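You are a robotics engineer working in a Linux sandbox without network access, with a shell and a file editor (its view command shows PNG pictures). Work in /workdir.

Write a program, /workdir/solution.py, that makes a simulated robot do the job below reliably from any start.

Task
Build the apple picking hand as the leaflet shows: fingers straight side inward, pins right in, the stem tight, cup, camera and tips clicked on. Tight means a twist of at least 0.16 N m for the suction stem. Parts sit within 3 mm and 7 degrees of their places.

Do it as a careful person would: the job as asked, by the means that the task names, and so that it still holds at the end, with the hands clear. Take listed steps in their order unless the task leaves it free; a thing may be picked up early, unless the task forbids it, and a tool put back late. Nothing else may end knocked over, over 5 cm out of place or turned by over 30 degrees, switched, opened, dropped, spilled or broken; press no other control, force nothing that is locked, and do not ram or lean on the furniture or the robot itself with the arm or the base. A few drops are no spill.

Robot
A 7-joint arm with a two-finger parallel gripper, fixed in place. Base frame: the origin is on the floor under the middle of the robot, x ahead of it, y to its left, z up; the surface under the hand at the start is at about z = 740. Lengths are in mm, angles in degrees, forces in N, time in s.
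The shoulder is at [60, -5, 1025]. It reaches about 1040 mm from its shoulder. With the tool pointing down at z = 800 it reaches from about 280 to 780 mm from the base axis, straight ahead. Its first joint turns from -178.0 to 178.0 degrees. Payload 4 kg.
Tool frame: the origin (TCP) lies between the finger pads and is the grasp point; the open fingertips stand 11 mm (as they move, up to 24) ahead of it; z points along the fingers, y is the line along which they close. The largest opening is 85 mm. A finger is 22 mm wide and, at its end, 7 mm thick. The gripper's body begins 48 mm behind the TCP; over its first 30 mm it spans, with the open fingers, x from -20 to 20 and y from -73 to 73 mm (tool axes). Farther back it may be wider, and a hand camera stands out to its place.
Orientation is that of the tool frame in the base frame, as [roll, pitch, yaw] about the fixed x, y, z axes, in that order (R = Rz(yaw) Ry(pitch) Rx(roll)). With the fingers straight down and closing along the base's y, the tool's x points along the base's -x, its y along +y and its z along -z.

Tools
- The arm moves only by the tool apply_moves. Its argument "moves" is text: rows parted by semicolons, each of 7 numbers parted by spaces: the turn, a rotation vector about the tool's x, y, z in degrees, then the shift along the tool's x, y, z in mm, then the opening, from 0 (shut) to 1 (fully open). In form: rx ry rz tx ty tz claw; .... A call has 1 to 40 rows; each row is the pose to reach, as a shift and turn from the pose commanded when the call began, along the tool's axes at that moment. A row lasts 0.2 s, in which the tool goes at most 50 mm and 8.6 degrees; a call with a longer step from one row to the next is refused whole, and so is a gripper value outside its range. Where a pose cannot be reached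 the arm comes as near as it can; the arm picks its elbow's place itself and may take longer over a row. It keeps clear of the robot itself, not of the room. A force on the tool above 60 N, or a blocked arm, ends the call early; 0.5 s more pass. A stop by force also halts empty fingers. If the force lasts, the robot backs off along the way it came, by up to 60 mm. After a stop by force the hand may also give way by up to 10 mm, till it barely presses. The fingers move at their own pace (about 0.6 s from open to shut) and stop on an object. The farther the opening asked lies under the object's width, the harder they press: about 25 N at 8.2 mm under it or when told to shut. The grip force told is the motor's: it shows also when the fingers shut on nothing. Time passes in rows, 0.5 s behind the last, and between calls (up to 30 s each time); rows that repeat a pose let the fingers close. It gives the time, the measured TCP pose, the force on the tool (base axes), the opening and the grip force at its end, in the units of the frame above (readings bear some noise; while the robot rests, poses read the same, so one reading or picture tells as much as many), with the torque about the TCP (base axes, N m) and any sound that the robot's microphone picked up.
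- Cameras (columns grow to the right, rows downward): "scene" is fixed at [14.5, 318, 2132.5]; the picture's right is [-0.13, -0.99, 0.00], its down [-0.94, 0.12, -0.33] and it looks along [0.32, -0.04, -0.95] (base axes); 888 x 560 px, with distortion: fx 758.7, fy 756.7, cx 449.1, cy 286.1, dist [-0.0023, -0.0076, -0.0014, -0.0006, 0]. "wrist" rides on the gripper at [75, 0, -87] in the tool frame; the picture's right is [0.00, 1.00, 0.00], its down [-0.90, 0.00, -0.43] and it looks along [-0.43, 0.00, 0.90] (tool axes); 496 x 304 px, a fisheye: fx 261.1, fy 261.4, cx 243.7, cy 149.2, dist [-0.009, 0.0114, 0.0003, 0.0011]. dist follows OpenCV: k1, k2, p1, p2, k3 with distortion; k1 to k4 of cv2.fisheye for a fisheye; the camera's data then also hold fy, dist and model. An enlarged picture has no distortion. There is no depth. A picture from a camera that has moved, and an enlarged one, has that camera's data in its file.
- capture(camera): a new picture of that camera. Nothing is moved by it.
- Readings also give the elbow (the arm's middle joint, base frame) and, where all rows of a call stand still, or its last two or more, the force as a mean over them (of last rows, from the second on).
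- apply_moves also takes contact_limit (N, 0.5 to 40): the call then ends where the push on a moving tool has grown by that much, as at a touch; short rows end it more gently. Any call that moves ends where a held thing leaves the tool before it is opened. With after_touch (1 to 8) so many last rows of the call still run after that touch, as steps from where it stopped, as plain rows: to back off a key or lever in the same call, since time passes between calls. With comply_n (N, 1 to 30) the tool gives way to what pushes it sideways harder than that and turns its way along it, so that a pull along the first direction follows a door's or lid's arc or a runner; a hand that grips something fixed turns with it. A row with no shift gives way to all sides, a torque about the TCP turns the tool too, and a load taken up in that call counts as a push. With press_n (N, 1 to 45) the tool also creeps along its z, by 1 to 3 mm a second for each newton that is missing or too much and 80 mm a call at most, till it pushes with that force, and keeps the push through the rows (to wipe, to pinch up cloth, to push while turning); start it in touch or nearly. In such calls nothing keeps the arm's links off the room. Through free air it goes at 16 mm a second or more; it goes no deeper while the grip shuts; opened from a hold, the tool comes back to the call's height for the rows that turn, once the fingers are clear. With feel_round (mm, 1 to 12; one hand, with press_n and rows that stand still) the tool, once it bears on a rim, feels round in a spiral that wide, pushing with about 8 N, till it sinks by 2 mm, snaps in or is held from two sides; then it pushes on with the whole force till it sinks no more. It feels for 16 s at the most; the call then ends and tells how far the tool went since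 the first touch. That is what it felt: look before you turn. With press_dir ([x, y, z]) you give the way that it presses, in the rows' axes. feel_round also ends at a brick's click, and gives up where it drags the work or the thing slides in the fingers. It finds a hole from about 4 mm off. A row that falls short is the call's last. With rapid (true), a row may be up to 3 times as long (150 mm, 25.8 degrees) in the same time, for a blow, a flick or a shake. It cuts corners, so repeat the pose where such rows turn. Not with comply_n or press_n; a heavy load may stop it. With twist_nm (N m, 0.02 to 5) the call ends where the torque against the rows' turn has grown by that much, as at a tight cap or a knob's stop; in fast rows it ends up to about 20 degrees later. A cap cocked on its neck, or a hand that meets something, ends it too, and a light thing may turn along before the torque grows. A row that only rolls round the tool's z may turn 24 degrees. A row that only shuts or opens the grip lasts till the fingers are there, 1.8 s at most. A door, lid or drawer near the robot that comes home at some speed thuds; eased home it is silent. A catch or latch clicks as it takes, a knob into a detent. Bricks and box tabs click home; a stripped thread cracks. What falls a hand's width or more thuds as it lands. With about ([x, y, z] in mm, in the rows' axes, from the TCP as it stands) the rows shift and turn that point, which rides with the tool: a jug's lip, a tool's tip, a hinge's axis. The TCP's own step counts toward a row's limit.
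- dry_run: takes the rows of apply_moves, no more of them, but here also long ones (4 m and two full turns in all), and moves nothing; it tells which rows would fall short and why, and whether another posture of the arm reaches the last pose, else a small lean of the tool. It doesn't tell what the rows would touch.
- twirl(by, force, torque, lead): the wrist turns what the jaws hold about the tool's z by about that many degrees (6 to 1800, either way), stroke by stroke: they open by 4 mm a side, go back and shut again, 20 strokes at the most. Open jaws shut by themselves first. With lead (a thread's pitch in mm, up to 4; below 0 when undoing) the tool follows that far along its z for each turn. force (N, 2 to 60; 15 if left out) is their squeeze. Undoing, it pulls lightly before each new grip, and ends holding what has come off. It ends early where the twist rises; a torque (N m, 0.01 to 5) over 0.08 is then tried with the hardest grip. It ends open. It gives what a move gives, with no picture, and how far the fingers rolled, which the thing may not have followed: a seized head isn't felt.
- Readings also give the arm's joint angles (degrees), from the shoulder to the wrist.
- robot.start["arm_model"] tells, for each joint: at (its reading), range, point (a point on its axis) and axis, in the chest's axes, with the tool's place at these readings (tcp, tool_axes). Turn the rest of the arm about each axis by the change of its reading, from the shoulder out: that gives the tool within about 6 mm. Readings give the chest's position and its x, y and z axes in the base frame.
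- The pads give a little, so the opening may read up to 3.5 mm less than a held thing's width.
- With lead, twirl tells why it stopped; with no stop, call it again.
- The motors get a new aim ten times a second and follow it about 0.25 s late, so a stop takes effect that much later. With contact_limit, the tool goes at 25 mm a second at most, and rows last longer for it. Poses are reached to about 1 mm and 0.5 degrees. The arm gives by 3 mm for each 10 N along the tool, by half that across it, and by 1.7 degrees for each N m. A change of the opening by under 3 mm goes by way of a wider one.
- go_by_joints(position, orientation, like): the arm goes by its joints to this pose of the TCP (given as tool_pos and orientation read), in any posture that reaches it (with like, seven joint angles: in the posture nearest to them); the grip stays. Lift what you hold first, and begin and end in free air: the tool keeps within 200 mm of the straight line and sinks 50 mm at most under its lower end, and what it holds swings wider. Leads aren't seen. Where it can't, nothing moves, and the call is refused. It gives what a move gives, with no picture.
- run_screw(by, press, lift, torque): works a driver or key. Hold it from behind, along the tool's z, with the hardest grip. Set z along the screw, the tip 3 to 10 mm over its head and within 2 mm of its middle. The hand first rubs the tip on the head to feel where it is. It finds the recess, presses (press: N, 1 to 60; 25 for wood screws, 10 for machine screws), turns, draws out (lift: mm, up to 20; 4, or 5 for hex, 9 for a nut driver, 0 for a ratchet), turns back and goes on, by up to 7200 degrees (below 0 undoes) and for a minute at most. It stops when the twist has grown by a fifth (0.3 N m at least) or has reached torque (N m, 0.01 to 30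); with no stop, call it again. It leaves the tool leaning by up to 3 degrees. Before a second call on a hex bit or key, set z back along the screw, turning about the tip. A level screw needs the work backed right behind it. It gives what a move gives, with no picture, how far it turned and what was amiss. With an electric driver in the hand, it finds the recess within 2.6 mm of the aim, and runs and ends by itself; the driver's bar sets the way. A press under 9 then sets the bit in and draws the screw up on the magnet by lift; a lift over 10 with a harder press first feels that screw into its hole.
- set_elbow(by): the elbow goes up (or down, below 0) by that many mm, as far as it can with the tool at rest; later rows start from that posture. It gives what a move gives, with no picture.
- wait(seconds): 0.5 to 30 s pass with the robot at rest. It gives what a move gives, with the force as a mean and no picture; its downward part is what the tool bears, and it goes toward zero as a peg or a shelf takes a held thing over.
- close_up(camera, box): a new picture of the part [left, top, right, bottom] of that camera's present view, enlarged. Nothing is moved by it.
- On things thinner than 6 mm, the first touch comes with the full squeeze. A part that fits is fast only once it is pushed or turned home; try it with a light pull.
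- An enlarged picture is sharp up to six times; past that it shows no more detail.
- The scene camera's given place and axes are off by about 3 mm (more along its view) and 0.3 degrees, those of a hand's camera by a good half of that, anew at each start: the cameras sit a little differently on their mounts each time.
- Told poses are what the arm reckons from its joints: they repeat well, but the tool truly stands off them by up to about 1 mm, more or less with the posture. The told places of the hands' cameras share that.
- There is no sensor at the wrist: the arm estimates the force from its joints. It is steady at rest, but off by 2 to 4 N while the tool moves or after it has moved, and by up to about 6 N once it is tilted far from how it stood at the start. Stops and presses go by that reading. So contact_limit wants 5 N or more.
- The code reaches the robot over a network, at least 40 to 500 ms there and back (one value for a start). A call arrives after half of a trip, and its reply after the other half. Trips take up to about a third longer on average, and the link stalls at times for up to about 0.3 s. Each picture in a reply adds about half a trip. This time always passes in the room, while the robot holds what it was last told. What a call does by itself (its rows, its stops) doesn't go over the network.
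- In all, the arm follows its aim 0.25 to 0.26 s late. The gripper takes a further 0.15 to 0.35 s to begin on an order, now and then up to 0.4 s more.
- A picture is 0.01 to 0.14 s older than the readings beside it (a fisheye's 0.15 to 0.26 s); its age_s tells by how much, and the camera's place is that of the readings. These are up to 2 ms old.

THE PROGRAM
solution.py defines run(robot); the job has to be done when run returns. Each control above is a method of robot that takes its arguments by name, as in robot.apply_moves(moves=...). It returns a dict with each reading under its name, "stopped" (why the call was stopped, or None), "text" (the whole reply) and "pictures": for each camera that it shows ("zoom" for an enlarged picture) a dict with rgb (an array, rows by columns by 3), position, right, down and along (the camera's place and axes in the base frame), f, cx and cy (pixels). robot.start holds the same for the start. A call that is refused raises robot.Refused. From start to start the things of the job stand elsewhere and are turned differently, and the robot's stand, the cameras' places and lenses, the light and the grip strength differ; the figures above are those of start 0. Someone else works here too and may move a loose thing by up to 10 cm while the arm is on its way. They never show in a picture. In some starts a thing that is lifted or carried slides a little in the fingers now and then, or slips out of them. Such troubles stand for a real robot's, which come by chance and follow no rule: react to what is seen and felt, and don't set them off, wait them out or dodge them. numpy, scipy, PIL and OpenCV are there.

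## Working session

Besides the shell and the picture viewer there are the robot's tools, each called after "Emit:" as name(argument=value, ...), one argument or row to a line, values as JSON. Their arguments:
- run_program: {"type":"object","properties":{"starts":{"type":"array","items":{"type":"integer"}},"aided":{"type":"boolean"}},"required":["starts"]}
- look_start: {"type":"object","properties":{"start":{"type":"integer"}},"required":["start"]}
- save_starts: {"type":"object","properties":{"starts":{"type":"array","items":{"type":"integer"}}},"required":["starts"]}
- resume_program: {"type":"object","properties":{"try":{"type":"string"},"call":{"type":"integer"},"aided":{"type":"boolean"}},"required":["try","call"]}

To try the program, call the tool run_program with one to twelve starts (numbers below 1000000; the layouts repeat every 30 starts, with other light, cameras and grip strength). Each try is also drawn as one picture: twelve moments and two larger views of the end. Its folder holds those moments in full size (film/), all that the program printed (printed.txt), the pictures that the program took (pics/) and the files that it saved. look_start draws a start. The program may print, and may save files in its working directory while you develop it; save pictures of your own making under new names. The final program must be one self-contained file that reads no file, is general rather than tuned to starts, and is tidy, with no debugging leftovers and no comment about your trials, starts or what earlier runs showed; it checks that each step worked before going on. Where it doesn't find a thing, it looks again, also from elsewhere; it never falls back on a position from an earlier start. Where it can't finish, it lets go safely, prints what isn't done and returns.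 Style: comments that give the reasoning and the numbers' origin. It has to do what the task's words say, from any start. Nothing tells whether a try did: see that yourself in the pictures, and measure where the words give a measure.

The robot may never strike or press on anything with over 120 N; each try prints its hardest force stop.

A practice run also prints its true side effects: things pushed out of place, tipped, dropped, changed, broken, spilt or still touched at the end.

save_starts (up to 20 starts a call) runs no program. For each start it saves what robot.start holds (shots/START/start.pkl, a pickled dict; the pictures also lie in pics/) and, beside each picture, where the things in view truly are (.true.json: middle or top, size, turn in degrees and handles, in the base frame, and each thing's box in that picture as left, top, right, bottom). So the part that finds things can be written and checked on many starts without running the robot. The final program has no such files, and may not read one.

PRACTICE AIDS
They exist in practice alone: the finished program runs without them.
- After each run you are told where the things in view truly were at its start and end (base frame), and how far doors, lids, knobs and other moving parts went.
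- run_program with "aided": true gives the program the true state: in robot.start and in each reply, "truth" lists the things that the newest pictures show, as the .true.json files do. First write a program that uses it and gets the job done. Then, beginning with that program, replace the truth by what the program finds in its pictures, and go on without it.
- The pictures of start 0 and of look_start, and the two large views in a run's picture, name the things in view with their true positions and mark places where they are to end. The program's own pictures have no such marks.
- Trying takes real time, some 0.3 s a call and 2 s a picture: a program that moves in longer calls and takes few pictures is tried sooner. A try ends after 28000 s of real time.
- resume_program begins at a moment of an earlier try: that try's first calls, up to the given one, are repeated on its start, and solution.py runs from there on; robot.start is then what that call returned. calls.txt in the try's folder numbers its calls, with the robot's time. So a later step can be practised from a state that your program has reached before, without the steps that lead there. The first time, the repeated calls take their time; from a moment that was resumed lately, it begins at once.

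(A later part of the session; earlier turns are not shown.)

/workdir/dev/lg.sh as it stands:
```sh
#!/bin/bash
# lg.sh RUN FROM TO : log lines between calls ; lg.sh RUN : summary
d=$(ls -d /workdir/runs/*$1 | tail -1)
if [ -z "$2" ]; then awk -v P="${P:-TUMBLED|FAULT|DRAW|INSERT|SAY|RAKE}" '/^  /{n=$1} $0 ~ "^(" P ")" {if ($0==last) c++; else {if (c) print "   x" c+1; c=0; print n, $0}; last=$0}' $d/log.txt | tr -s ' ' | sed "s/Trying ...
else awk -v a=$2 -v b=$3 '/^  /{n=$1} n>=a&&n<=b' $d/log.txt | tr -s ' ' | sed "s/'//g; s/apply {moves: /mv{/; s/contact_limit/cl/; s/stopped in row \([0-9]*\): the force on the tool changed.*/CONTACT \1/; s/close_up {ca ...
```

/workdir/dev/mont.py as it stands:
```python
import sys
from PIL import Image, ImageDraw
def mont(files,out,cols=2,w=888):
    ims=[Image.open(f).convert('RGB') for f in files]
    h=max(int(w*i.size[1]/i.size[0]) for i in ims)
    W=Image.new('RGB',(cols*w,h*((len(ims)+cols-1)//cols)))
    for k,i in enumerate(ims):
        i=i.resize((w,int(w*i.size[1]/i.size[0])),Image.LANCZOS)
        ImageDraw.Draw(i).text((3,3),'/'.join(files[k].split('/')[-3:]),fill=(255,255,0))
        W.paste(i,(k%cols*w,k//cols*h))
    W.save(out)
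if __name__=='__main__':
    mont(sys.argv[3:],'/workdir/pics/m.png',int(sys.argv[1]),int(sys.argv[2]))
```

```bash
cd /workdir/dev; P="FAULT|SAY|RAKE|PLAN finger|HELD finger |INSPECT finger |UPDATE|TUMB|INSERT finger " ./lg.sh 023_start16 | grep -v "finger tip" | head -70; ls ../runs/023_start16 | head -80 | tr '\n' ' '
```

```text
5 UPDATE nger:0.72 nger:0.70 pin:0.98 pin:0.95 pin:0.94 cup:0.94 stem:0.87 tip:1.00 tip:0.99 mera:0.92 lter:1.00 | n 16
8 UPDATE rack:0.73 pin:0.93 pin:0.94 pin:0.95 stem:0.72 lder:0.85 mera:0.90 tip:0.93 | n 17
10 UPDATE lter:0.97 | n 17
13 UPDATE lter:0.92 | n 17
30 UPDATE rack:0.81 pin:0.90 pin:0.88 cup:0.94 stem:0.73 | n 17
33 UPDATE pin:0.95 stem:0.69 | n 17
36 UPDATE cup:0.89 stem:0.69 | n 17
64 UPDATE rack:0.89 pin:0.85 pin:0.89 pin:0.85 cup:0.94 lder:0.71 | n 17
67 UPDATE rack:0.80 pin:1.00 pin:0.99 pin:0.90 cup:0.92 lder:0.58 | n 17
83 UPDATE pin:0.86 tip:0.98 mera:0.71 | n 17
86 UPDATE mera:0.69 | n 17
103 UPDATE pin:0.83 tip:0.99 tip:0.87 | n 17
105 UPDATE rack:0.74 rack:0.80 nger:0.74 nger:0.75 pin:1.00 pin:0.99 pin:1.00 tip:1.00 tip:1.00 lder:0.58 | n 17
108 UPDATE rack:0.74 rack:0.80 nger:0.75 nger:0.75 pin:1.00 pin:0.99 pin:1.00 tip:1.00 lder:0.58 | n 17
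111 UPDATE | n 17
 x3
118 TUMBLED finger [704. 400. 760.] None
120 UPDATE rack:0.80 pin:1.00 pin:0.99 pin:0.91 tip:1.00 | n 17
123 UPDATE tip:0.99 tip:0.90 | n 17
126 UPDATE rack:0.81 nger:0.98 | n 17
126 TUMBLED finger [600. 10. 782.] None
130 UPDATE rack:0.97 nger:0.87 nger:0.94 nger:0.87 | n 18
132 UPDATE rack:0.84 nger:0.96 nger:0.87 tip:0.95 nger:0.80 | n 18
132 PLAN finger [ 626.89 228.04 751.59 -0. -0.01 -102.04] tilt 0 roll -123 cost 0.3 0.2 open 34.4 hold [ -0. 0. 93.73 -180. 0. -0.
135 UPDATE rack:0.86 nger:0.99 nger:0.89 tip:0.95 nger:0.87 | n 18
135 PLAN finger [ 626.69 227.33 751.54 0.01 -0.01 -102.22] tilt 0 roll -124 cost 0.3 0.1 open 34.4 hold [ -0. 0. 93.73 -180. 0. -0
141 HELD finger moved [ 0.04 -0.07 0.04 -0.43 -0.6 0.23] foot [-0.76 0.49 0.03] match 0.90
146 INSERT finger 0.13 []
149 INSPECT finger [-0.41 0.22] match 0.91
152 UPDATE rack:0.64 tip:0.98 tip:0.99 nger:0.98 | n 18
152 PLAN finger [ 637.51 276.18 751.55 0. -0.01 -102.62] tilt 0 roll 51 cost 0.0 0.5 open 34.4 hold [ -0. 0. 93.73 0. 180. 0. ] to
156 UPDATE rack:0.95 tip:0.97 tip:0.93 tip:0.98 nger:0.89 | n 18
156 PLAN finger [ 637.58 276.51 751.53 -0. -0.01 -102.9 ] tilt 0 roll 51 cost 0.0 0.0 open 34.4 hold [ -0. 0. 93.73 0. 180. 0. ] t
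162 HELD finger moved [-0.02 -0.11 -0. -0.56 -0.63 -0.19] foot [-0.85 0.63 -0.01] match 0.82
167 INSERT finger -0.13 []
170 INSPECT finger [0.22 0.35] match 0.93
173 UPDATE rack:0.76 tip:1.00 tip:0.97 | n 18
176 UPDATE rack:0.95 nger:0.81 | n 18
176 PLAN finger [644.02 324.53 751.72 1.56 2.33 78.87] tilt 5 roll -129 cost 0.0 0.5 open 34.4 hold [ 7.17 0. 93.36 -0. -174. -0. 
179 UPDATE rack:0.90 nger:0.80 | n 18
179 PLAN finger [647.72 323.73 751.59 0.03 0.04 79.03] tilt 5 roll -129 cost 0.0 0.4 open 34.4 hold [ 7.17 0. 93.36 -0. -174. -0. 
185 HELD finger moved [-0.11 -0.07 -0.97 -0.48 -0.14 -0.02] foot [-0.3 0.56 -0.96] match 0.61
192 INSERT finger 1.1 []
195 INSPECT finger [-0.36 0.07] match 0.97
198 UPDATE rack:0.86 pin:0.92 pin:0.97 pin:0.92 | n 18
202 UPDATE rack:0.68 pin:0.77 pin:0.80 pin:0.76 | n 18
222 UPDATE rack:0.79 pin:0.82 pin:0.82 lder:0.58 | n 18
225 UPDATE rack:0.75 pin:0.86 pin:0.91 lder:0.62 | n 18
248 UPDATE rack:0.89 pin:0.96 lder:0.68 | n 18
251 UPDATE rack:0.76 pin:0.86 lder:0.61 | n 18
272 UPDATE tip:0.98 tip:1.00 | n 18
275 UPDATE tip:1.00 | n 18
278 UPDATE tip:1.00 tip:0.96 | n 18
281 UPDATE tip:1.00 | n 18
298 UPDATE tip:0.95 tip:0.98 | n 18
301 UPDATE tip:1.00 tip:0.99 | n 18
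318 UPDATE | n 18
320 UPDATE rack:0.71 tip:0.99 | n 18
324 UPDATE tip:1.00 | n 18
338 SAY The hand is built.
340 SAY calls 340 sim 720.0 real 651
calls.txt film film.png log.txt pics printed.txt rec.pkl solution.py v005_look.jpg v008_look.jpg v010_look.jpg v013_look.jpg v019_held.jpg v027_insp.jpg v030_look.jpg v033_look.jpg v036_look.jpg v042_held.jpg v050_insp.jpg v061_insp.jpg v064_look.jpg v067_look.jpg v073_held.jpg v081_insp.jpg v083_look.jpg v086_look.jpg v092_held.jpg v100_insp.jpg v103_look.jpg v105_look.jpg v108_look.jpg v111_look.jpg v114_look.jpg v118_look.jpg v118_tum0.jpg v118_tum1.jpg v118_tum2.jpg v120_look.jpg v123_look.jpg v126_look.jpg v126_tum0.jpg v126_tum1.jpg v126_tum2.jpg v130_look.jpg v132_look.jpg v135_look.jpg v141_held.jpg v149_insp.jpg v152_look.jpg v156_look.jpg v162_held.jpg v170_insp.jpg v173_look.jpg v176_look.jpg v179_look.jpg v185_held.jpg v195_insp.jpg v198_look.jpg v202_look.jpg v211_held.jpg v219_insp.jpg v222_look.jpg v225_look.jpg v235_held.jpg v243_insp.jpg v248_look.jpg v251_look.jpg v261_held.jpg v269_insp.jpg v272_look.jpg v275_look.jpg v278_look.jpg v281_look.jpg v287_held.jpg v295_insp.jpg v298_look.jpg v301_look.jpg v307_held.jpg v315_insp.jpg v318_look.jpg 
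```

```bash
cd /workdir/dev; cat src/60_plan.py
```

```text
# --------------------------------------------------------------------------------------
# Planning: a grasp has to suit both where the part is and where it goes.
# --------------------------------------------------------------------------------------
STAND_OFF = 50.0        # the hand waits this far back from a grasp: clear of the part, which is mid-picture
MARGINS = (6, 2, 0.8)   # from loose neighbours: roomy if it can be had, at the least the error of a look
SNUG = 1.2              # from the table and from what the part sits in, which are measured closely
RAKE_DEPTH = 2.0        # under the point of touch: by the arm's give that makes about 6 N
LEANS = (0, 6, 12, 18, 24, 31, 40, 50, 60, 70, 80, 90)

# A place for a part: its pose there, the ways out (lists of shifts), what it sits in, its seat.
Berth = collections.namedtuple('Berth', 'pose exits host seat')
# The part's pose in the tool frame, its width between the pads, and how poor a hold that is.
Grasp = collections.namedtuple('Grasp', 'hold width cost')
# The tool's pose at a berth, the part's way out, and how wide the jaws may open there.
Visit = collections.namedtuple('Visit', 'berth tool exit opening cost')
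# Which part to take, by what grasp and visit, and the berth to bring it to.
Plan = collections.namedtuple('Plan', 'part grasp visit goal')


@functools.lru_cache(maxsize=None)
def grasps_of(kind):
    """All ways to hold a part: the hand leans about the line along which the pads close."""
    grasps = []
    for (number, (grip, width, floor)), lean, side, across, rise in itertools.product(
            enumerate([*kind.grips, *kind.hauls]), LEANS, (1, -1), (11, 7.5, 4.5), (0, 3, 7)):
        haul = number >= len(kind.grips)
        held = place(inverse(grip), kind.shape.corners)[:, 2].max() - floor - rise
        if held < 5 or (lean, side, across) == (0, -1, 11) or (haul and (rise or lean not in (0, 31, 60, 90))):
            continue
        cost = (4 if haul else 0.3 * number) + (11 - across) ** 2 / 20 + rise / 3
        sin, cos = np.sin(np.radians(lean)) + 1e-9, np.cos(np.radians(lean)) + 1e-9
        # The pads' leading corner reaches past the part's axis by across, and the axis leaves the
        # pads, by their end or by their side, at the grip's floor. The corner is rounded by 5 mm.
        across = max(across, 4.5 + 5 * (sin + cos - 1))
        abreast = np.array([side * (11 - across * cos), 0, fingertip(width) - across * sin])
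        inside = min(across * sin / cos, (22 - across * cos) / sin)
        hold = frame(Y, np.array([side * sin, 0, -cos]), abreast) @ shift(-Z * (inside + floor + rise))
        grasps.append(Grasp(hold @ inverse(grip), width, cost))
    # The jaws must not meet a wider stretch of the part first.
    return [grasp for grasp in grasps
            if not Body(kind.shape, grasp.hold).touches(Body(jaws_shape(grasp.width + 3), np.eye(4)), 0)]


def socket_berth(kind, pose, host, seat=None):
    """A part leaves a seat or a slot along its axis; a pin must also clear the finger's bulge."""
    depth = (host.kind if seat is None else kind).depth + (14 if kind is PIN else 8)
    return Berth(pose, [[pose[:3, 2] * depth]], host, seat)


class Planner:
    def __init__(self, world, arm):
        self.world, self.arm = world, arm

    def clear(self, bodies, obstacles, margin, host=None):
        def room(thing):
            return min(margin, SNUG) if host is not None and host in (thing, thing.host) else margin

        return (all(body.heights.min() > self.world.table + min(margin, SNUG) for body in bodies)
                and not any(body.touches(thing, room(thing)) for body in bodies for thing in obstacles))

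    def table_berth(self, pose):
        """From the table a part goes straight up, or first out from under the palm's rim."""
        away = unit((pose[:3, 3] - self.world.palm.pose[:3, 3]) * (1, 1, 0))
        return Berth(pose, [[30 * Z]] + [[3 * Z + out * away, 30 * Z + out * away] for out in (15, 35)], None, None)

    def berth_of(self, part):
        if part.host is None:
            return self.table_berth(part.pose)
        return socket_berth(part.kind, part.pose, part.host, part.seat)

    def seat_pose(self, kind, seat):
        """A tip's seat is its finger's stud, which the play in the socket lets stand up to 3 mm off."""
        if kind is TIP:
            number = next(n for n, other in enumerate(TIP.seats) if other is seat)
            return self.world.seated(FINGER.seats[number]).pose @ inverse(FINGER.seats[number]) @ seat
        return self.world.palm.pose @ seat

    def free_spots(self, obstacles):
        """The three roomiest spots within easy reach. Lying between things, they are on the table."""
        middles = np.array([thing.middle for thing in obstacles if thing.score >= SURE or thing.kind not in PARTS])
        spots = np.vstack([(a + b) / 2 for a, b in itertools.combinations([*middles, *self.world.vacated], 2)]
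                          + self.world.vacated) * (1, 1, 0) + Z * self.world.table
        taken = np.vstack([place(thing.pose, thing.shape.probes[::3]) for thing in obstacles])
        room = np.linalg.norm(spots[:, None, :2] - taken[:, :2], axis=2).min(axis=1)
        merit = np.minimum(room, 110) - 0.2 * np.abs(np.linalg.norm((spots - SHOULDER)[:, :2], axis=1) - 520)
        chosen = []
        for spot in spots[np.argsort(-merit)]:
            if all(np.linalg.norm(spot - other) > 80 for other in chosen):
                chosen.append(spot)
        return chosen[:3]

    def seat_berth(self, kind, seat):
        return socket_berth(kind, self.seat_pose(kind, seat), self.world.palm, seat)

    def free_seats(self, kind):
        return [self.seat_berth(kind, seat) for seat in self.world.free_seats(kind)]

    def free_slots(self, kind):
        """Fingers can't stand on the table, but they can in their rack."""
        rack = self.world.one(FINGER_RACK)
        poses = [rack.pose @ slot for slot in rack.kind.slots] if rack and kind is FINGER else []
        return [socket_berth(kind, pose, rack) for pose in poses
                if all(apart(pose, other.pose)[0] > 20 for other in self.world.loose(kind))]

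    def stopovers(self, kind, obstacles):
        """Lists of berths from which a new grasp can do better, the handiest first."""
        yield self.free_slots(kind)
        for rest, spot in itertools.product(kind.rests, self.free_spots(obstacles)):
            # Laid crosswise to the arm, a part can be taken from either end with the camera either way.
            standing = rest[2, 2] > 0.98
            poses = [shift(spot + Z * (0 if standing else 3))
                     @ turn(Z * (heading(spot - SHOULDER) + yaw - heading(rest[:3, 2]))) @ rest
                     for yaw in ((0, 45, 90, 135) if standing and not kind.round else (100, 260))]
            yield [self.table_berth(pose) for pose in poses
                   if not any(Body(kind.shape, pose).touches(thing, 10) for thing in obstacles)]

    def options(self, kind, grasp, berths):
        """(cost, berth, tool pose) for all the poses within the arm's range, the cheapest first."""
        if not berths:
            return []
        tools = np.array([berth.pose for berth in berths])[:, None] @ kind.twins @ inverse(grasp.hold)
        lifted = np.array([shift(berth.exits[0][-1]) for berth in berths])[:, None] @ tools
        costs = np.max([strain(poses) for poses in (tools, tools @ shift(-STAND_OFF * Z), lifted)], axis=0)
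        # The root makes a plan stick once the hand has turned to it.
        costs += 0.3 * np.linalg.norm(tools[..., :3, :3] - self.arm.pose[:3, :3], axis=(-1, -2)) ** 0.5
        return sorted(((costs[at], berths[at[0]], tools[at]) for at in zip(*np.nonzero(np.isfinite(costs)))),
                      key=lambda option: option[0])

    def visit(self, kind, grasp, options, obstacles, margin, budget=np.inf):
        """The first of the options at which the hand, open or holding the part, comes and goes freely."""
        def and_above(pose):
            return [pose] + [within_reach(shift(Z * up) @ pose) for up in (35, 70, 110, 150)]

        def hand_clear(poses, opening):
            return all(self.clear(hand_bodies(pose, opening), obstacles, margin, berth.host) for pose in poses)

        def exit_clear(exit):
            poses = [shift(exit[0] / 2) @ tool, shift(exit[0]) @ tool, *and_above(shift(exit[-1]) @ tool)]
            in_the_way = [thing for thing in obstacles if berth.host is None or berth.host not in (thing, thing.host)]
            return hand_clear(poses, grasp.width) and not any(
                Body(kind.shape, pose @ grasp.hold).touches(thing, margin - 3)
                for pose in poses for thing in in_the_way)

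        for cost, berth, tool in options:
            if cost >= budget:
                break
            if not hand_clear([tool], grasp.width):
                continue
            way_in = [tool, tool @ shift(-Z * STAND_OFF / 2), *and_above(tool @ shift(-Z * STAND_OFF))]
            spare = next((spare for spare in (16, 8) if hand_clear(way_in, grasp.width + spare)), None)
            exit = spare and next((exit for exit in berth.exits if exit_clear(exit)), None)
            if exit:
                return Visit(berth, tool, exit, grasp.width + spare, cost)
        return None

    def carry(self, part, berths, obstacles):
        """The cheapest plan that takes a part to one of these berths, or None."""
        kind, grasps = part.kind, grasps_of(part.kind)
        starts = [self.options(kind, grasp, [self.berth_of(part)]) for grasp in grasps]
        ends = [here and self.options(kind, grasp, berths) for grasp, here in zip(grasps, starts)]
        # A tight fit costs as much as leaning by 35 degrees at both ends.
        bounds = sorted((grasps[n].cost + starts[n][0][0] + ends[n][0][0] + 3 * tight, n, tight)
                        for n in range(len(grasps)) if ends[n] for tight in range(len(MARGINS)))
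        best, least = None, np.inf
        for bound, n, tight in bounds:
            if bound >= least:
                break
            grasp, margin, spent = grasps[n], MARGINS[tight], grasps[n].cost + 3 * tight
            first = self.visit(kind, grasp, starts[n], obstacles, margin, least - spent - ends[n][0][0])
            second = first and self.visit(kind, grasp, ends[n], obstacles, margin, least - spent - first.cost)
            if second:
                best, least = Plan(part, grasp, first, second.berth), spent + first.cost + second.cost
        return best

    def plan(self, part):
        """What to carry where, so that this part gets to a seat or at least a step nearer; else None."""
        kind, world = part.kind, self.world
        obstacles = world.besides(part)
        plan = self.carry(part, self.free_seats(kind), obstacles)
        if plan is None and kind is FINGER:
            # A hand that has to lean to reach the rack can't serve the far socket. A finger that is
            # in already can be taken upright, though, and so move over to make room.
            for other in filter(None, map(world.seated, kind.seats)):
                if plan is None and self.carry(part, [self.seat_berth(kind, other.seat)],
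                                               [thing for thing in obstacles if thing is not other]):
                    plan = self.carry(other, self.free_seats(kind), world.besides(other))
        return plan or self.detour(part, obstacles)

    def revise(self, plan):
        """The same plan for a part that has been seen anew, as long as the hand all but fits; else None."""
        part = plan.part
        options = [option for option in self.options(part.kind, plan.grasp, [self.berth_of(part)])
                   if apart(option[2], plan.visit.tool)[1] < 7]
        visit = self.visit(part.kind, plan.grasp, options, self.world.besides(part), -1)
        return visit and plan._replace(visit=visit._replace(opening=plan.visit.opening))

    def detour(self, part, obstacles):
        """A plan that lays a part anew, if it can be had so that the next grasp gets it further."""
        kind, fallback = part.kind, None
        for berths in self.stopovers(kind, obstacles):
            berths = [berth for berth in berths if sum(apart(berth.pose, part.pose)) > 40]
            while plan := self.carry(part, berths, obstacles):
                laid = Thing(kind, plan.goal.pose, 0.0)
                laid.pose = shift(Z * (self.world.table - laid.heights.min())) @ laid.pose
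                if plan.goal.host or self.carry(laid, self.free_seats(kind) + self.free_slots(kind), obstacles):
                    return plan
                fallback, berths = fallback or plan, [berth for berth in berths if berth is not plan.goal]
        return fallback

    def rake(self, part):
        """A tool pose with the shut fingers on a hemmed-in part, and the shift that draws it toward the open."""
        obstacles, corners = self.world.besides(part), part.shape.painted_corners
        plumb = place(part.pose, (corners.min(0) + corners.max(0)) / 2) + Z * np.arange(0, 60, 0.5)[:, None]
        top = plumb[part.hides(plumb, plumb[-1] + 100 * Z, grow=0).argmin()]
        taken = np.vstack([place(thing.pose, thing.shape.probes) for thing in obstacles])
        taken = taken[taken[:, 2] > part.heights.min() - 1]
        ways = ring(30, 0, sides=24)
        for way in sorted(ways, key=lambda way: -np.linalg.norm((taken - top - way)[:, :2], axis=1).min()):
            if any(Body(part.shape, shift(share * way + 2 * Z) @ part.pose).touches(thing, -2)
                   for share in (0.3, 0.6, 1) for thing in obstacles):
                continue
            for tilt, roll in itertools.product((0, 25, 50), sorted(range(-150, 151, 30), key=abs)):
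                tool = turn_about(top, tilt * np.cross(Z, unit(way))) @ upright_tool(top, roll)
                tool = shift(top - outermost(place(tool, jaws_shape(0).painted_corners), -Z) - RAKE_DEPTH * Z) @ tool
                poses = [shift(share * way + up * Z) @ tool @ shift(-back * STAND_OFF * Z)
                         for share in (0, 0.5, 1) for back, up in ((0, 0), (0.5, 0), (1, 0), (1, 40), (1, 90))]
                if np.isfinite(strain(np.array(poses[:3]))).all() and all(
                        self.clear(hand_bodies(pose, 0), obstacles, -RAKE_DEPTH) for pose in poses):
                    return tool, way
        raise Trouble(f'the hand has no room at the {part.kind.name}')

    def put(self, kind, grasp, goal):
        """The visit that sets the held part down: at goal if the grasp still allows it; with no goal, aside."""
        def choices():
            if goal is not None:
                yield [goal if goal.seat is None else self.seat_berth(kind, goal.seat)]
                yield self.free_seats(kind)
            yield from self.stopovers(kind, self.world.things)
            # If it can't be set on a side of its own, it is lowered to the table just as it hangs.
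            tools = [upright_tool(spot, roll) for spot in self.free_spots(self.world.things) for roll in (0, 90)]
            hanging = Body(kind.shape, upright_tool(np.zeros(3), 0) @ grasp.hold)
            rise = max(-hanging.heights.min(), fingertip(grasp.width) + 2)
            yield [self.table_berth(shift(rise * Z) @ tool @ grasp.hold) for tool in tools]

        for berths in choices():
            options = self.options(kind, grasp, berths)
            # The last margin lets a part that has slid a little still go in.
            for margin in (*MARGINS, -1.5):
                visit = self.visit(kind, grasp, options, self.world.things, margin)
                if visit:
                    return visit
        raise Trouble(f'there is no room to put the {kind.name} down')

    def route(self, goal, opening, load=()):
        """Poses that take the hand, with the bodies in load (tool frame), up, across and down to goal."""
        def bodies(tool):
            return hand_bodies(tool, opening) + [Body(body.shape, tool @ body.pose) for body in load]

        def raised(tool, floor):
            return within_reach(shift(Z * max(0, floor - min(body.heights.min() for body in bodies(tool)))) @ tool)

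        start, things = self.arm.aim, self.world.things
        length, angle = apart(start, goal)
        direct = between(start, goal, 15)
        if length < 8 and angle < 6:
            return direct
        if length < 140 and angle < 35 and all(self.clear(bodies(pose), things, 5) for pose in direct):
            return direct
        # Loose things may have been moved unseen, so the hand crosses above the tallest of them.
        lowest = max([self.world.table + 45] + [thing.heights.max() for thing in things
                                                if thing.kind not in (PALM, LEAFLET) and thing.seat is None]) + 18
        for floor in lowest + np.arange(0, 260, 25):
            up, over = raised(start, floor), raised(goal, floor)
            across = crossing(up, over, self.arm.joints[6])
            halves = [blend(a, b, 0.5) for a, b in zip([up, *across], across)]
            if all(self.clear(bodies(pose), things, 12) for pose in across + halves):
                return between(start, up, 25) + across + between(over, goal, 25)
        raise Trouble('there is no clear way for the hand')
```

```bash
cd /workdir/dev; R=../runs/023_start16; python3 mont.py 3 500 $R/v130_look.jpg $R/v135_look.jpg $R/v173_look.jpg $R/v176_look.jpg $R/v179_look.jpg $R/v185_held.jpg $R/v195_insp.jpg $R/v162_held.jpg $R/v170_insp.jpg
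```

```text
(no output)
```

View /workdir/pics/m.png

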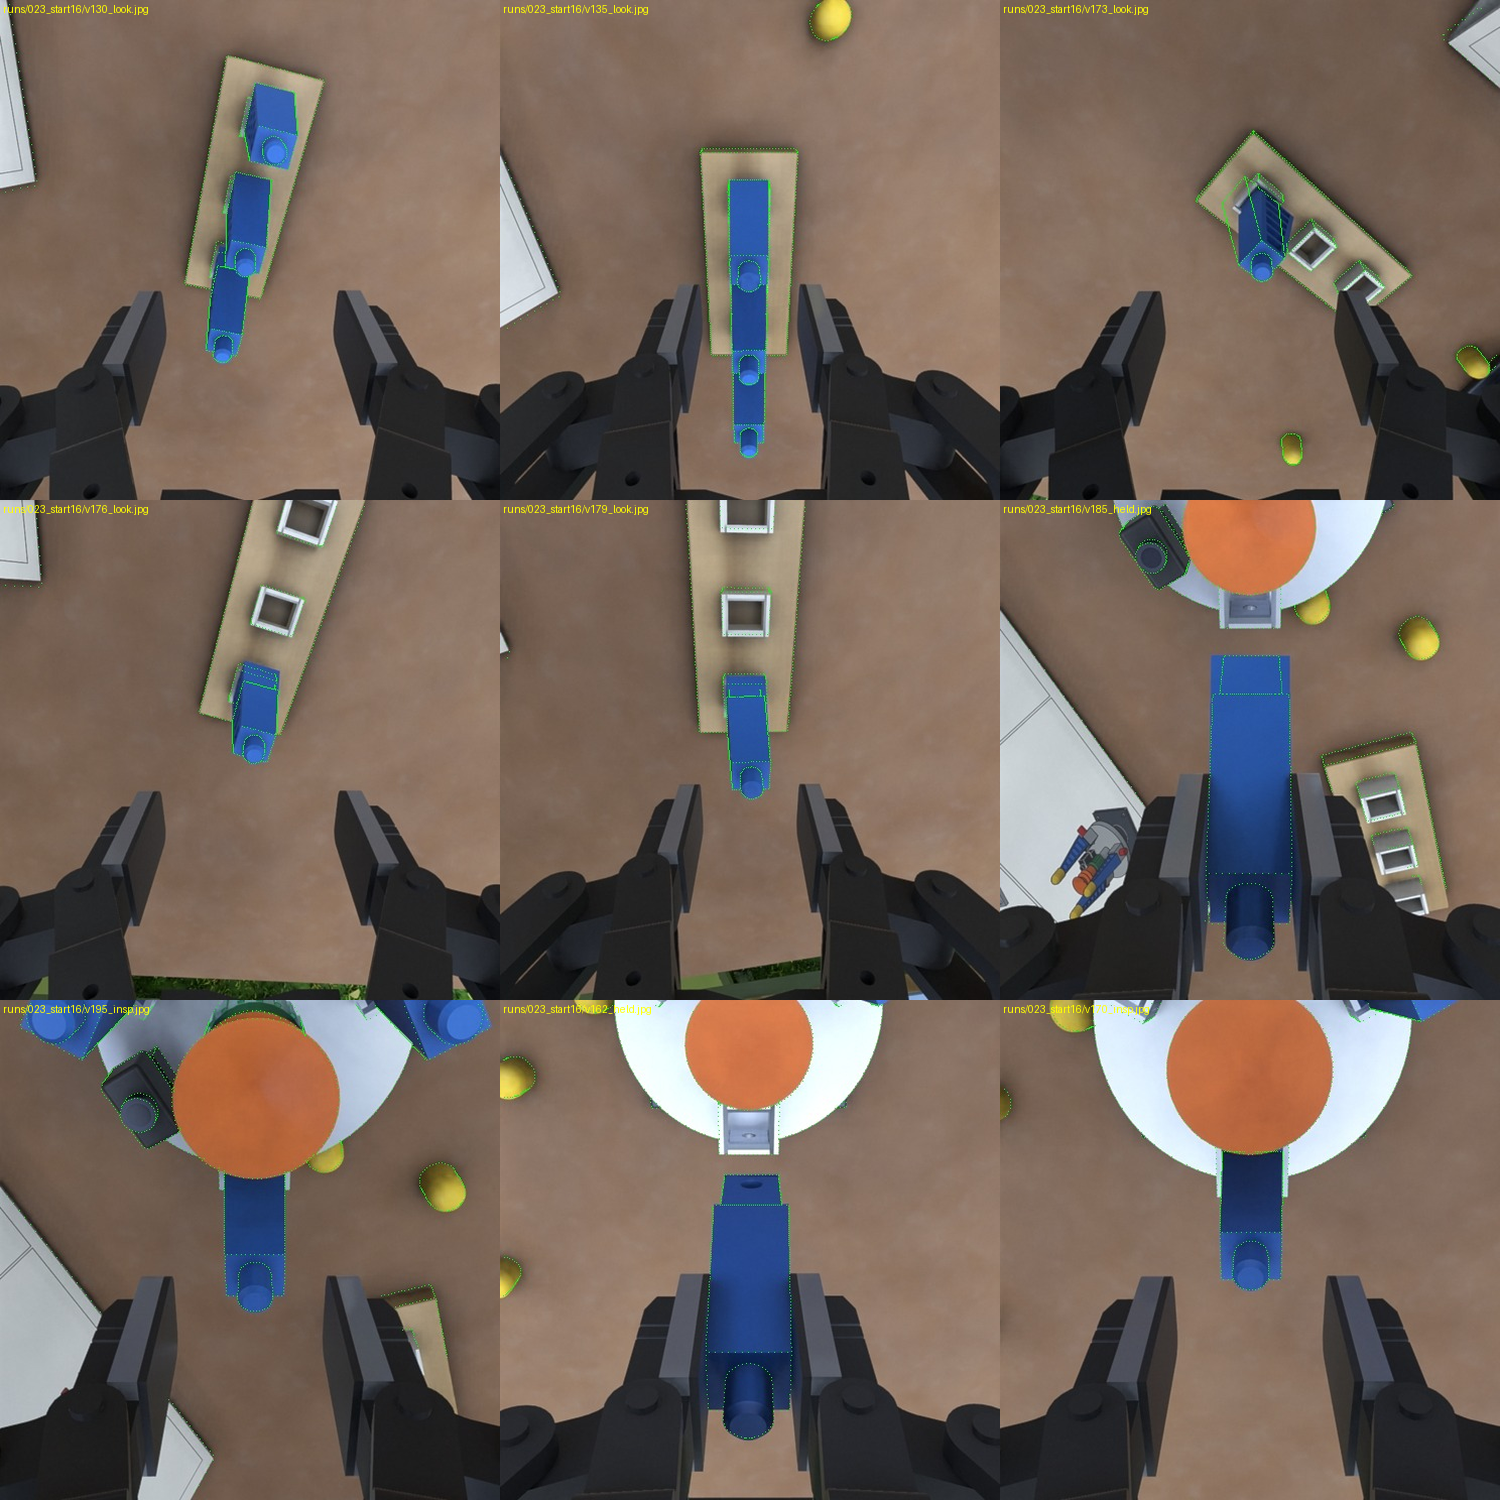

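```bash
cd /workdir/dev; cat th.py t19.py replay.py ed.py x_drop.py; ls ../runs | cut -d_ -f1 | uniq -c | tr '\n' ' '; df -h /workdir | tail -1
```

```text
"""offline check of sight_held on recorded views: compares with colour mask"""
import sys,glob,re,os,numpy as np,cv2,multiprocessing as mp
os.environ['OMP_NUM_THREADS']='1'
sys.path.insert(0,'/workdir/dev'); import replay as R
def one(d):
    os.makedirs('/tmp/rq/%d'%os.getpid(),exist_ok=True); os.chdir('/tmp/rq/%d'%os.getpid())
    g={}; exec(compile(open('/workdir/solution.py').read(),'s','exec'),g); r=R.Replay(d.split('/')[-1]); out=[]
    for f in sorted(glob.glob(d+'/v*_held.jpg')):
        i=int(re.search(r'v(\d+)_held',f)[1]); b=R.at(g,r,i); h0=b.grasp.hold; del g["_B"][1:]
        v=b.arm.hand_view(g['NEAR']); p=b.sight_held(v); k=b.kind
        e=v.edges(p,[]); gaps,found=e.gaps(3); w=e.normals[:,1]**2*e.border
        col=(e.bounds(v.masks[k.colour],e.pixels)*found*(abs(gaps)<1.5)*w).sum()/(w.sum()+1e-9)
        out.append((d.split('/')[-1],i,k.name,col,(b.grasp.hold-h0)[:3,3],g['turn_of'](b.grasp.hold@g['inverse'](h0))[1]))
        im=v.rgb.copy(); q=np.round(e.pixels).astype(int); im[q[:,1],q[:,0]]=(0,255,0)
        cv2.imwrite('/tmp/rq/%s_%d.png'%(d.split('/')[-1],i),im[100:420,130:370,::-1])
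    return out
if __name__=='__main__':
    os.system('rm -rf /tmp/rq; mkdir /tmp/rq'); np.set_printoptions(precision=1,suppress=True)
    ds=sorted(sum((glob.glob('/workdir/runs/%s*'%p) for p in sys.argv[1:]),[]))
    res=sum(mp.Pool(2,maxtasksperchild=1).map(one,ds,chunksize=1),[])
    import pickle; old={}
    if os.path.exists('/tmp/th.pkl'): old={x[:2]:x for x in pickle.load(open('/tmp/th.pkl','rb'))}
    pickle.dump(res,open('/tmp/th.pkl','wb'))
    for k in sorted({x[2] for x in res}):
        a=[x for x in res if x[2]==k]; print(k,len(a),np.round(np.percentile([x[3] for x in a],[0,10,50]),2).tolist(),[(x[0][4:],x[1],round(float(x[3]),2)) for x in sorted(a,key=lambda x:x[3])[:3]])
    for x in res:
        if x[:2] in old and np.abs(old[x[:2]][4]-x[4]).max()>0.8: print('CHG',*x[:3],'%.2f->%.2f'%(old[x[:2]][3],x[3]),old[x[:2]][4],'%.0f'%old[x[:2]][5],x[4],'%.0f'%x[5])
"""replays world.update on recorded looks, and compares with the recorded outcome"""
import sys,glob,re,os,time,numpy as np,multiprocessing as mp
os.environ['OMP_NUM_THREADS']='1'
import replay as R
def one(run):
    os.makedirs('/tmp/rq/%d'%os.getpid(),exist_ok=True); os.chdir('/tmp/rq/%d'%os.getpid())
    g={}; exec(compile(open('/workdir/solution.py').read(),'s','exec'),g); r=R.Replay(run); out=[]; T=0
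    for f in sorted(glob.glob(r.d+'/v*_look.jpg')):
        i=int(re.search(r'v(\d+)_look',f)[1])
        if i>LIM: break
        nxt=[j for j in r.zoom if j>i]
        if not nxt: break
        b=R.at(g,r,i); del g['_B'][1:]
        if b.world.anchor is None and r.recs[i][1]['camera']=='wrist': continue
        if r.recs[i][1]['camera']=='wrist': v=b.arm.hand_view(g['WIDE'])
        else: v=b.arm.scene_view((0,0,1,1)); v.pose=g['shift'](b.scene_error)@v.pose
        t=time.time(); b.world.update(v); T+=time.time()-t
        old=r.recs[min(nxt)][3]['things']
        for th in b.world.things:
            if th.view is v or th.kind.content:
                if not any(o[0]==th.kind.name and np.linalg.norm((o[1]-th.pose)[:3,3])<(4 if b.world.anchor is not None else 25) and g['angle_between'](o[1][:3,2],th.pose[:3,2])<10 for o in old):
                    if r.recs[min(nxt)][3]['grasp'] and r.recs[min(nxt)][3]['kind']==th.kind.name: continue
                    out.append('%d %s %.2f %s z%.2f %s'%(i,th.kind.name,th.score,th.middle.round(),th.pose[2,2],bool(th.host)))
    return run,round(T),out
if __name__=='__main__':
    LIM=int(os.environ.get('LIM',400))
    for x in mp.Pool(2,maxtasksperchild=1).imap(one,sys.argv[1:]): print(*x,flush=True)
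"""python3 replay.py RUN [N]: replays a recorded try offline up to call N, in /tmp/rp"""
import sys,os,pickle,glob,numpy as np
from PIL import Image
class End(BaseException): pass
class Replay:
    replay=True
    class Refused(Exception): pass
    def __init__(s,run,upto=10**9):
        s.d=sorted(glob.glob('/workdir/runs/*'+run))[-1]
        s.recs=[]; f=open(s.d+'/rec.pkl','rb')
        while True:
            try: s.recs.append(pickle.load(f))
            except Exception: break
        s.zoom=dict(zip([i for i,r in enumerate(s.recs) if r[0]=='close_up'],sorted(glob.glob(s.d+'/pics/*_zoom.png'),key=lambda f:int(os.path.basename(f).split('_')[0]))))
        s.i=0; s.upto=upto; s.start=s.get(0)
    def get(s,i):
        r=s.recs[i][2]
        if isinstance(r,str): raise s.Refused(r)
        for c,p in r['pictures'].items():
            f=s.zoom[i] if c=='zoom' else s.d+'/pics/%03d_%s.png'%(i,c)
            if os.path.exists(f): p['rgb']=np.array(Image.open(f).convert('RGB'))
        return r
    def __getattr__(s,name):
        def call(**k):
            s.i+=1
            if s.i>s.upto or s.i>=len(s.recs): raise End('end %d'%s.i)
            if s.recs[s.i][0]!=name: raise End('diverged at %d: %s vs recorded %s'%(s.i,name,s.recs[s.i][0]))
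            return s.get(s.i)
        return call
def play(run,upto=10**9,src='/workdir/solution.py',hook=None):
    os.system('rm -rf /tmp/rp; mkdir /tmp/rp'); os.chdir('/tmp/rp')
    g={}; exec(compile(open(src).read(),src,'exec'),g); r=Replay(run,upto)
    if hook: hook(g)
    try: g['run'](r)
    except End as e: print(e)
    return g,g['_B'][0],r
def load(src='/workdir/solution.py'):
    os.system('rm -rf /tmp/rp; mkdir /tmp/rp'); os.chdir('/tmp/rp')
    g={}; exec(compile(open(src).read(),src,'exec'),g); return g
def at(g,r,i):
    """builder restored to just before picture i (r: Replay); its next close_up gives that picture"""
    rec=g['_Rec'](r); b=g['Builder'](rec); g['_restore'](b,r.recs[i][3]); r.i=rec.n=i-1; return b
if __name__=='__main__': play(sys.argv[1],*map(int,sys.argv[2:3]))
def sub(f,*pairs):
    f='/workdir/dev/src/'+[x for x in __import__('os').listdir('/workdir/dev/src') if x.startswith(str(f))][0]; s=open(f).read()
    for p in pairs:
        if len(p)==2:
            assert s.count(p[0])==1,(s.count(p[0]),p[0]); s=s.replace(*p)
        else:
            assert s.count(p[0])==1,(s.count(p[0]),p[0]); a=s.index(p[0]); b=s.index(p[1],a) if p[1] else len(s); s=s[:a]+p[2]+s[b:]
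    open(f,'w').write(s)

# dev: let go of parts on the way, to practise the recovery
_P = 0.4
_rng = None; _had = set(); _open = []
_travel = Builder.travel
def _travel2(s, goal):
    global _rng
    if _rng is None: _rng = np.random.default_rng(int(abs(s.arm.mount[0, 3]) * 1e4) + int(abs(s.whole_scene.eye[0]) * 100))
    if s.grasp:
        key = (s.kind.name, len(s.planner.free_seats(s.kind)))
        if key not in _had:
            _had.add(key)
            if _rng.random() < _P:
                way = s.planner.route(goal, s.arm.width, [Body(s.kind.shape, s.grasp.hold)])
                k = int(_rng.integers(0, len(way)))
                if k > 8: s.arm.move(way[:k - 6]); way = way[k - 6:]; k = 6
                way = (way + [way[-1]] * 8)[:k + 8]
                _open[:] = [k, (s.grasp.width + 14) / 85]
                LOG('FAULT', s.kind.name, np.round(way[k][:3, 3]))
                s.arm.move(way); s.arm.grip(0); s.check_grip()
    _travel(s, goal)
Builder.travel = _travel2
_rows = Arm.rows
def _rows2(s, poses):
    r = _rows(s, poses).split(';')
    if _open:
        k, w = _open; _open.clear()
        for n in range(k, min(k + 4, len(r))): r[n] = r[n].rsplit(' ', 1)[0] + ' %.3f' % w
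    return ';'.join(r)
Arm.rows = _rows2
_fa = Builder.fit_all
def _fa2(s, kind):
    if kind is TIP and s.planner.free_seats(FINGER) or kind is CUP and s.planner.free_seats(STEM): return
    try: _fa(s, kind)
    except Failure as e: _print('[%d] FAILED' % s.arm.robot.n, e); LOG('SAY FAILED', e); s.withdraw()
Builder.fit_all = _fa2
def print(*a, file=None):
    if file: return _print(*a, file=file)
    LOG('SAY', *a)
      1 001       1 003       1 004       1 005       1 006       1 007       1 008       1 009       1 010       1 011       1 012       4 013       8 014      10 015      12 016       8 017       8 018      12 019      12 023      12 024      12 025 /dev/vda        252G  6.6G   75G   9% /
```

```bash
cd /workdir/dev; cat src/50_arm.py
```

```text
# --------------------------------------------------------------------------------------
# The arm.
# --------------------------------------------------------------------------------------
SHOULDER = np.array([60.0, 0.0, 1025.0])
UPPER_ARM, FOREARM, HAND = 420.8, 314.4, 309.5      # between the joints, from the arm model
FULL_OPENING = 85.0
GIVE = np.array([0.15, 0.15, 0.3])                  # mm per N along the tool's axes, as told
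OUTWARD_DOWN = frame(-Y, -Z, np.zeros(3))           # fingers down, camera away from the robot
WIDE = (104, 10, 384, 290)                          # boxes of the hand camera: the surroundings,
NEAR = (144, 60, 344, 260)                          # and the held part with its seat


class Trouble(Exception):
    """A step didn't go as planned; a fresh look and another try may mend it."""


class Failure(Exception):
    """The job can't go on."""


def wrist_of(poses):
    """The wrist's centre as seen from the shoulder."""
    return poses[..., :3, 3] - HAND * poses[..., :3, 2] - SHOULDER


def twist(poses, axis, zero):
    """How far the tool is rolled from direction zero once its z is swung onto axis."""
    x, z = poses[..., :3, 0], poses[..., :3, 2]
    x = x - (z + axis) * (dot(x, axis) / (1.000001 + dot(z, axis)))[..., None]
    return np.degrees(np.arctan2(dot(x, np.cross(zero, axis)), dot(x, zero)))


def outward(points):
    return unit((points - SHOULDER) * (1, 1, 0))


def roll_of(poses):
    """The camera's bearing: 0 is away from the robot. The last joint can't take it through 180."""
    return twist(poses, -Z, outward(poses[..., :3, 3]))


def easy_roll(roll):
    """The nearest roll that leaves the last joint a third of its range to spare."""
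    return np.clip(wrap(roll), -120, 120)


def upright_tool(point, roll):
    return shift(point) @ turn(Z * (heading(point - SHOULDER) + roll)) @ OUTWARD_DOWN


def strain(poses):
    """How awkward tool poses are for the arm with its elbow up; infinite near a joint's limit."""
    z, wrist = poses[..., :3, 2], wrist_of(poses)
    span, out = np.linalg.norm(wrist, axis=-1), unit(wrist * (1, 1, 0))
    at_wrist = np.arccos(np.clip((FOREARM ** 2 + span ** 2 - UPPER_ARM ** 2) / (2 * FOREARM * span), -1, 1))
    dip = (np.arcsin(wrist[..., 2] / span) - at_wrist)[..., None]
    forearm, side = out * np.cos(dip) + Z * np.sin(dip), np.cross(Z, out)
    above = np.cross(forearm, side)
    fifth = np.degrees(np.arctan2(dot(z, side), np.maximum(np.abs(dot(z, above)), 0.3)))
    sixth = np.degrees(np.arccos(np.clip(dot(z, forearm), -1, 1)))
    seventh = np.maximum(np.abs(twist(poses, forearm, above) + fifth), np.abs(roll_of(poses)))
    tilt = np.degrees(np.arccos(np.clip(-z[..., 2], -1, 1)))
    radius = np.linalg.norm(wrist[..., :2], axis=-1)
    cost = np.zeros(span.shape)
    # Each measure: where it begins to cost, the excess that costs 1, and where it is ruled out.
    for measure, easy, dear, limit in ((seventh, 115, 30, 183), (sixth, 100, 8, 113), (tilt, 0, 30, 63),
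                                       (span, 685, 20, 724), (-span, -310, 25, -265), (-radius, -250, 30, -200)):
        cost += np.where(measure > limit, np.inf, (np.maximum(measure - easy, 0) / dear) ** 2)
    return cost


def within_reach(pose):
    """The pose, leant about its TCP as far as it takes to keep the elbow a little bent."""
    side = np.cross(Z, outward(pose[:3, 3]))
    for _ in range(60):
        if np.linalg.norm(wrist_of(pose)) <= 725:
            break
        pose = turn_about(pose[:3, 3], -side) @ pose
    return pose


def crossing(a, b, last_joint):
    """Poses from a (left out) to b that go round the shoulder and never turn the camera past the robot.

    The tool passes through upright halfway, so that the wrist's joints don't wind up over time.
    """
    ends = []
    for pose in (a, b):
        arm = pose[:3, 3] - SHOULDER
        lean = turn_of(turn(-Z * heading(arm)) @ pose @ inverse(turn(Z * roll_of(pose)) @ OUTWARD_DOWN))
        ends.append([heading(arm), np.hypot(*arm[:2]), arm[2], roll_of(pose), *lean])
    ends[0][3] = last_joint + wrap(ends[0][3] - last_joint)     # near 180 only the joint tells the side
    straighten = min(1.0, apart(a, b)[1] / 60)
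    way = [a]
    for t in np.linspace(0, 1, 121)[1:]:
        bearing, radius, height, roll, *lean = np.array([1 - t, t]) @ ends
        lean = np.array(lean) * (1 - straighten * np.sin(np.pi * t))
        way.append(within_reach(shift(SHOULDER) @ turn(Z * bearing) @ shift((radius, 0, height))
                                @ turn(lean) @ turn(Z * roll) @ OUTWARD_DOWN))
    rows = [a]
    for pose, following in zip(way[1:], way[2:]):
        length, angle = apart(rows[-1], following)
        if length > 40 or angle > 7:
            rows += between(rows[-1], pose, 40)
    return (rows + between(rows[-1], b, 40))[1:]


def hand_bodies(tool, opening):
    return [Body(jaws_shape(round(opening)), tool), Body(WRIST, tool)]


LIMBS = [Shape([lathe((60, -60), (60, length + 50), sides=12)], spacing=50) for length in (UPPER_ARM, FOREARM)]


class Arm:
    """The robot in terms of poses. Rows count from the commanded pose, which is kept in aim."""

    def __init__(self, robot):
        self.robot, self.sounds = robot, []
        self.knocked = False        # whether the hand has met something that it didn't know of
        self.note(robot.start)
        self.aim, self.opening, self.tare = self.pose, min(self.width, FULL_OPENING), self.force
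        self.mount = inverse(self.pose) @ self.camera_pose(robot.start['pictures']['wrist'])

    @staticmethod
    def camera_pose(picture):
        pose = shift(picture['position'])
        pose[:3, :3] = Rotation.from_matrix(np.c_[picture['right'], picture['down'], picture['along']]).as_matrix()
        return pose

    def note(self, reply):
        self.pose = shift(reply['tool_pos'])
        self.pose[:3, :3] = Rotation.from_euler('xyz', reply['orientation'], degrees=True).as_matrix()
        self.width, self.squeeze = reply['grip_width'], reply['finger_force']
        self.force = np.array(reply['ft_force'], float)
        self.joints, self.elbow = np.array(reply['joint angles']), np.array(reply['elbow'])
        if reply.get('heard'):
            self.sounds.append(str(reply['heard']))

    def call(self, control, **arguments):
        try:
            reply = getattr(self.robot, control)(**arguments)
        except self.robot.Refused as refusal:
            raise Trouble(f'{control} was refused: {refusal}') from None
        if 'tool_pos' in reply:
            self.note(reply)
        return reply

    def reckon_aim(self):
        """After the robot has moved by itself: the aim is off the pose by the arm's give under its load."""
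        load = (self.force - self.tare) @ self.pose[:3, :3]
        self.aim = self.pose @ shift(-GIVE * load)

    def rows(self, poses):
        steps = [inverse(self.aim) @ pose for pose in poses]
        return ';'.join(' '.join(f'{n:.3f}' for n in (*turn_of(step), *step[:3, 3], self.opening / FULL_OPENING))
                        for step in steps)

    def follow(self, poses, **limits):
        """Go through the poses, a row each. Gives the reason if the robot stopped short."""
        poses = [*poses, poses[-1]]
        for first in range(0, len(poses), 20):      # 20 rows keep a call's turn under half a turn
            rows = poses[first:first + 20]
            stopped = self.call('apply_moves', moves=self.rows(rows), **limits)['stopped']
            if stopped:
                self.reckon_aim()
                return stopped
            self.aim = rows[-1]
        return None

    def move(self, poses, **limits):
        """Follow poses through free air; after a knock, slowly and by feel."""
        width = self.width
        stopped = self.follow(poses, **(limits or ({'contact_limit': 15} if self.knocked else {})))
        if stopped and 'left the tool' in stopped and abs(self.width - width) < 0.6:
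            # The robot can take a light grip for a lost one, but the jaws would then have closed further.
            rest = poses[np.argmin([sum(apart(self.pose, pose)) for pose in poses]) + 1:]
            if rest:
                return self.move(rest, **limits)
        elif stopped:
            self.knocked = self.knocked or (not limits and 'force' in stopped)
            raise Trouble('the arm ' + stopped.split(';')[0])
        # Friction leaves the tool up to 0.5 mm off its aim at random; what is left is my own error.
        length, angle = apart(self.aim, self.pose)
        self.aim, self.tare = blend(self.aim, self.pose, 1.0 if length > 1.5 or angle > 1 else 0.5), self.force

    def go(self, goal, step=25.0, **limits):
        self.move(between(self.aim, goal, step), **limits)

    def grip(self, opening):
        self.opening = float(np.clip(opening, 0, FULL_OPENING))
        for _ in range(3):      # now and then the gripper begins so late that the call is over
            self.follow([self.aim])
            if abs(self.width - self.opening) < 1.5 or (self.width > self.opening and self.squeeze > 0.6):
                break

    def press(self, direction, force, **options):
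        """Push along a direction of the base frame, then take the load off without drawing back."""
        self.call('apply_moves', moves=self.rows([self.aim] * 8), press_n=force,
                  press_dir=[float(n) for n in direction @ self.aim[:3, :3]], **options)
        self.reckon_aim()
        pressed = self.pose
        self.follow(between(self.aim, pressed, 5))
        return pressed

    def unwind(self, point):
        """Go by the joints to point, fingers down, in the posture that strain assumes."""
        wrist = wrist_of(upright_tool(point, 0))
        span = np.linalg.norm(wrist)
        at_shoulder = np.arccos((UPPER_ARM ** 2 + span ** 2 - FOREARM ** 2) / (2 * UPPER_ARM * span))
        second = np.degrees(np.arccos(wrist[2] / span) - at_shoulder)
        fourth = np.degrees(np.arccos((span ** 2 - UPPER_ARM ** 2 - FOREARM ** 2) / (2 * UPPER_ARM * FOREARM)))
        roll = easy_roll(self.joints[6])
        angles = Rotation.from_matrix(upright_tool(point, roll)[:3, :3]).as_euler('xyz', degrees=True)
        like = (heading(wrist), second, 0, fourth, 0, 180 - second - fourth, roll)
        self.call('go_by_joints', position=[float(n) for n in point], orientation=[float(n) for n in angles],
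                  like=[float(n) for n in like])
        self.aim, self.tare = self.pose, self.force

    @property
    def wound_up(self):
        """Whether the elbow has drifted to one side, or the wrist has turned over."""
        side = unit(np.cross(Z, wrist_of(self.pose)))
        return abs((self.elbow - SHOULDER) @ side) > 120 or abs(self.joints[2]) > 80 or abs(self.joints[4]) > 130

    def hand_view(self, box):
        picture = self.call('close_up', camera='wrist', box=list(box))['pictures']['zoom']
        return View(picture, self.pose @ self.mount, hand_bodies(self.pose, self.width)[:1])

    def scene_view(self, box):
        picture = self.call('close_up', camera='scene', box=[int(n) for n in box])['pictures']['zoom']
        limbs = [Body(limb, shift(self.elbow) @ turn(turn_onto(Z, end - self.elbow)))
                 for limb, end in zip(LIMBS, (SHOULDER, SHOULDER + wrist_of(self.pose)))]
        return View(picture, self.camera_pose(picture), hand_bodies(self.pose, self.width) + limbs)

    def calibrate_camera(self):
        """The hand camera sits a few mm off its told place; the pads in its picture show by how much."""
        view = self.hand_view(WIDE)
        view.screens, jaws = [], Body(jaws_shape(round(self.width, 1)), self.pose)
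        right, down, along = view.pose[:3, :3].T
        start = view.sweep(jaws.shape, [shift(along * depth) @ jaws.pose for depth in range(-6, 7, 2)],
                           grid(6, 0.4, right, down), [])
        jaws.pose = view.fit(jaws, [], (2, 2, 3, 0.1, 0.1, 0.15), view.pose, start)
        if view.match(jaws, []) < SURE:
            return False
        self.mount = inverse(jaws.pose) @ view.pose
        return True
```

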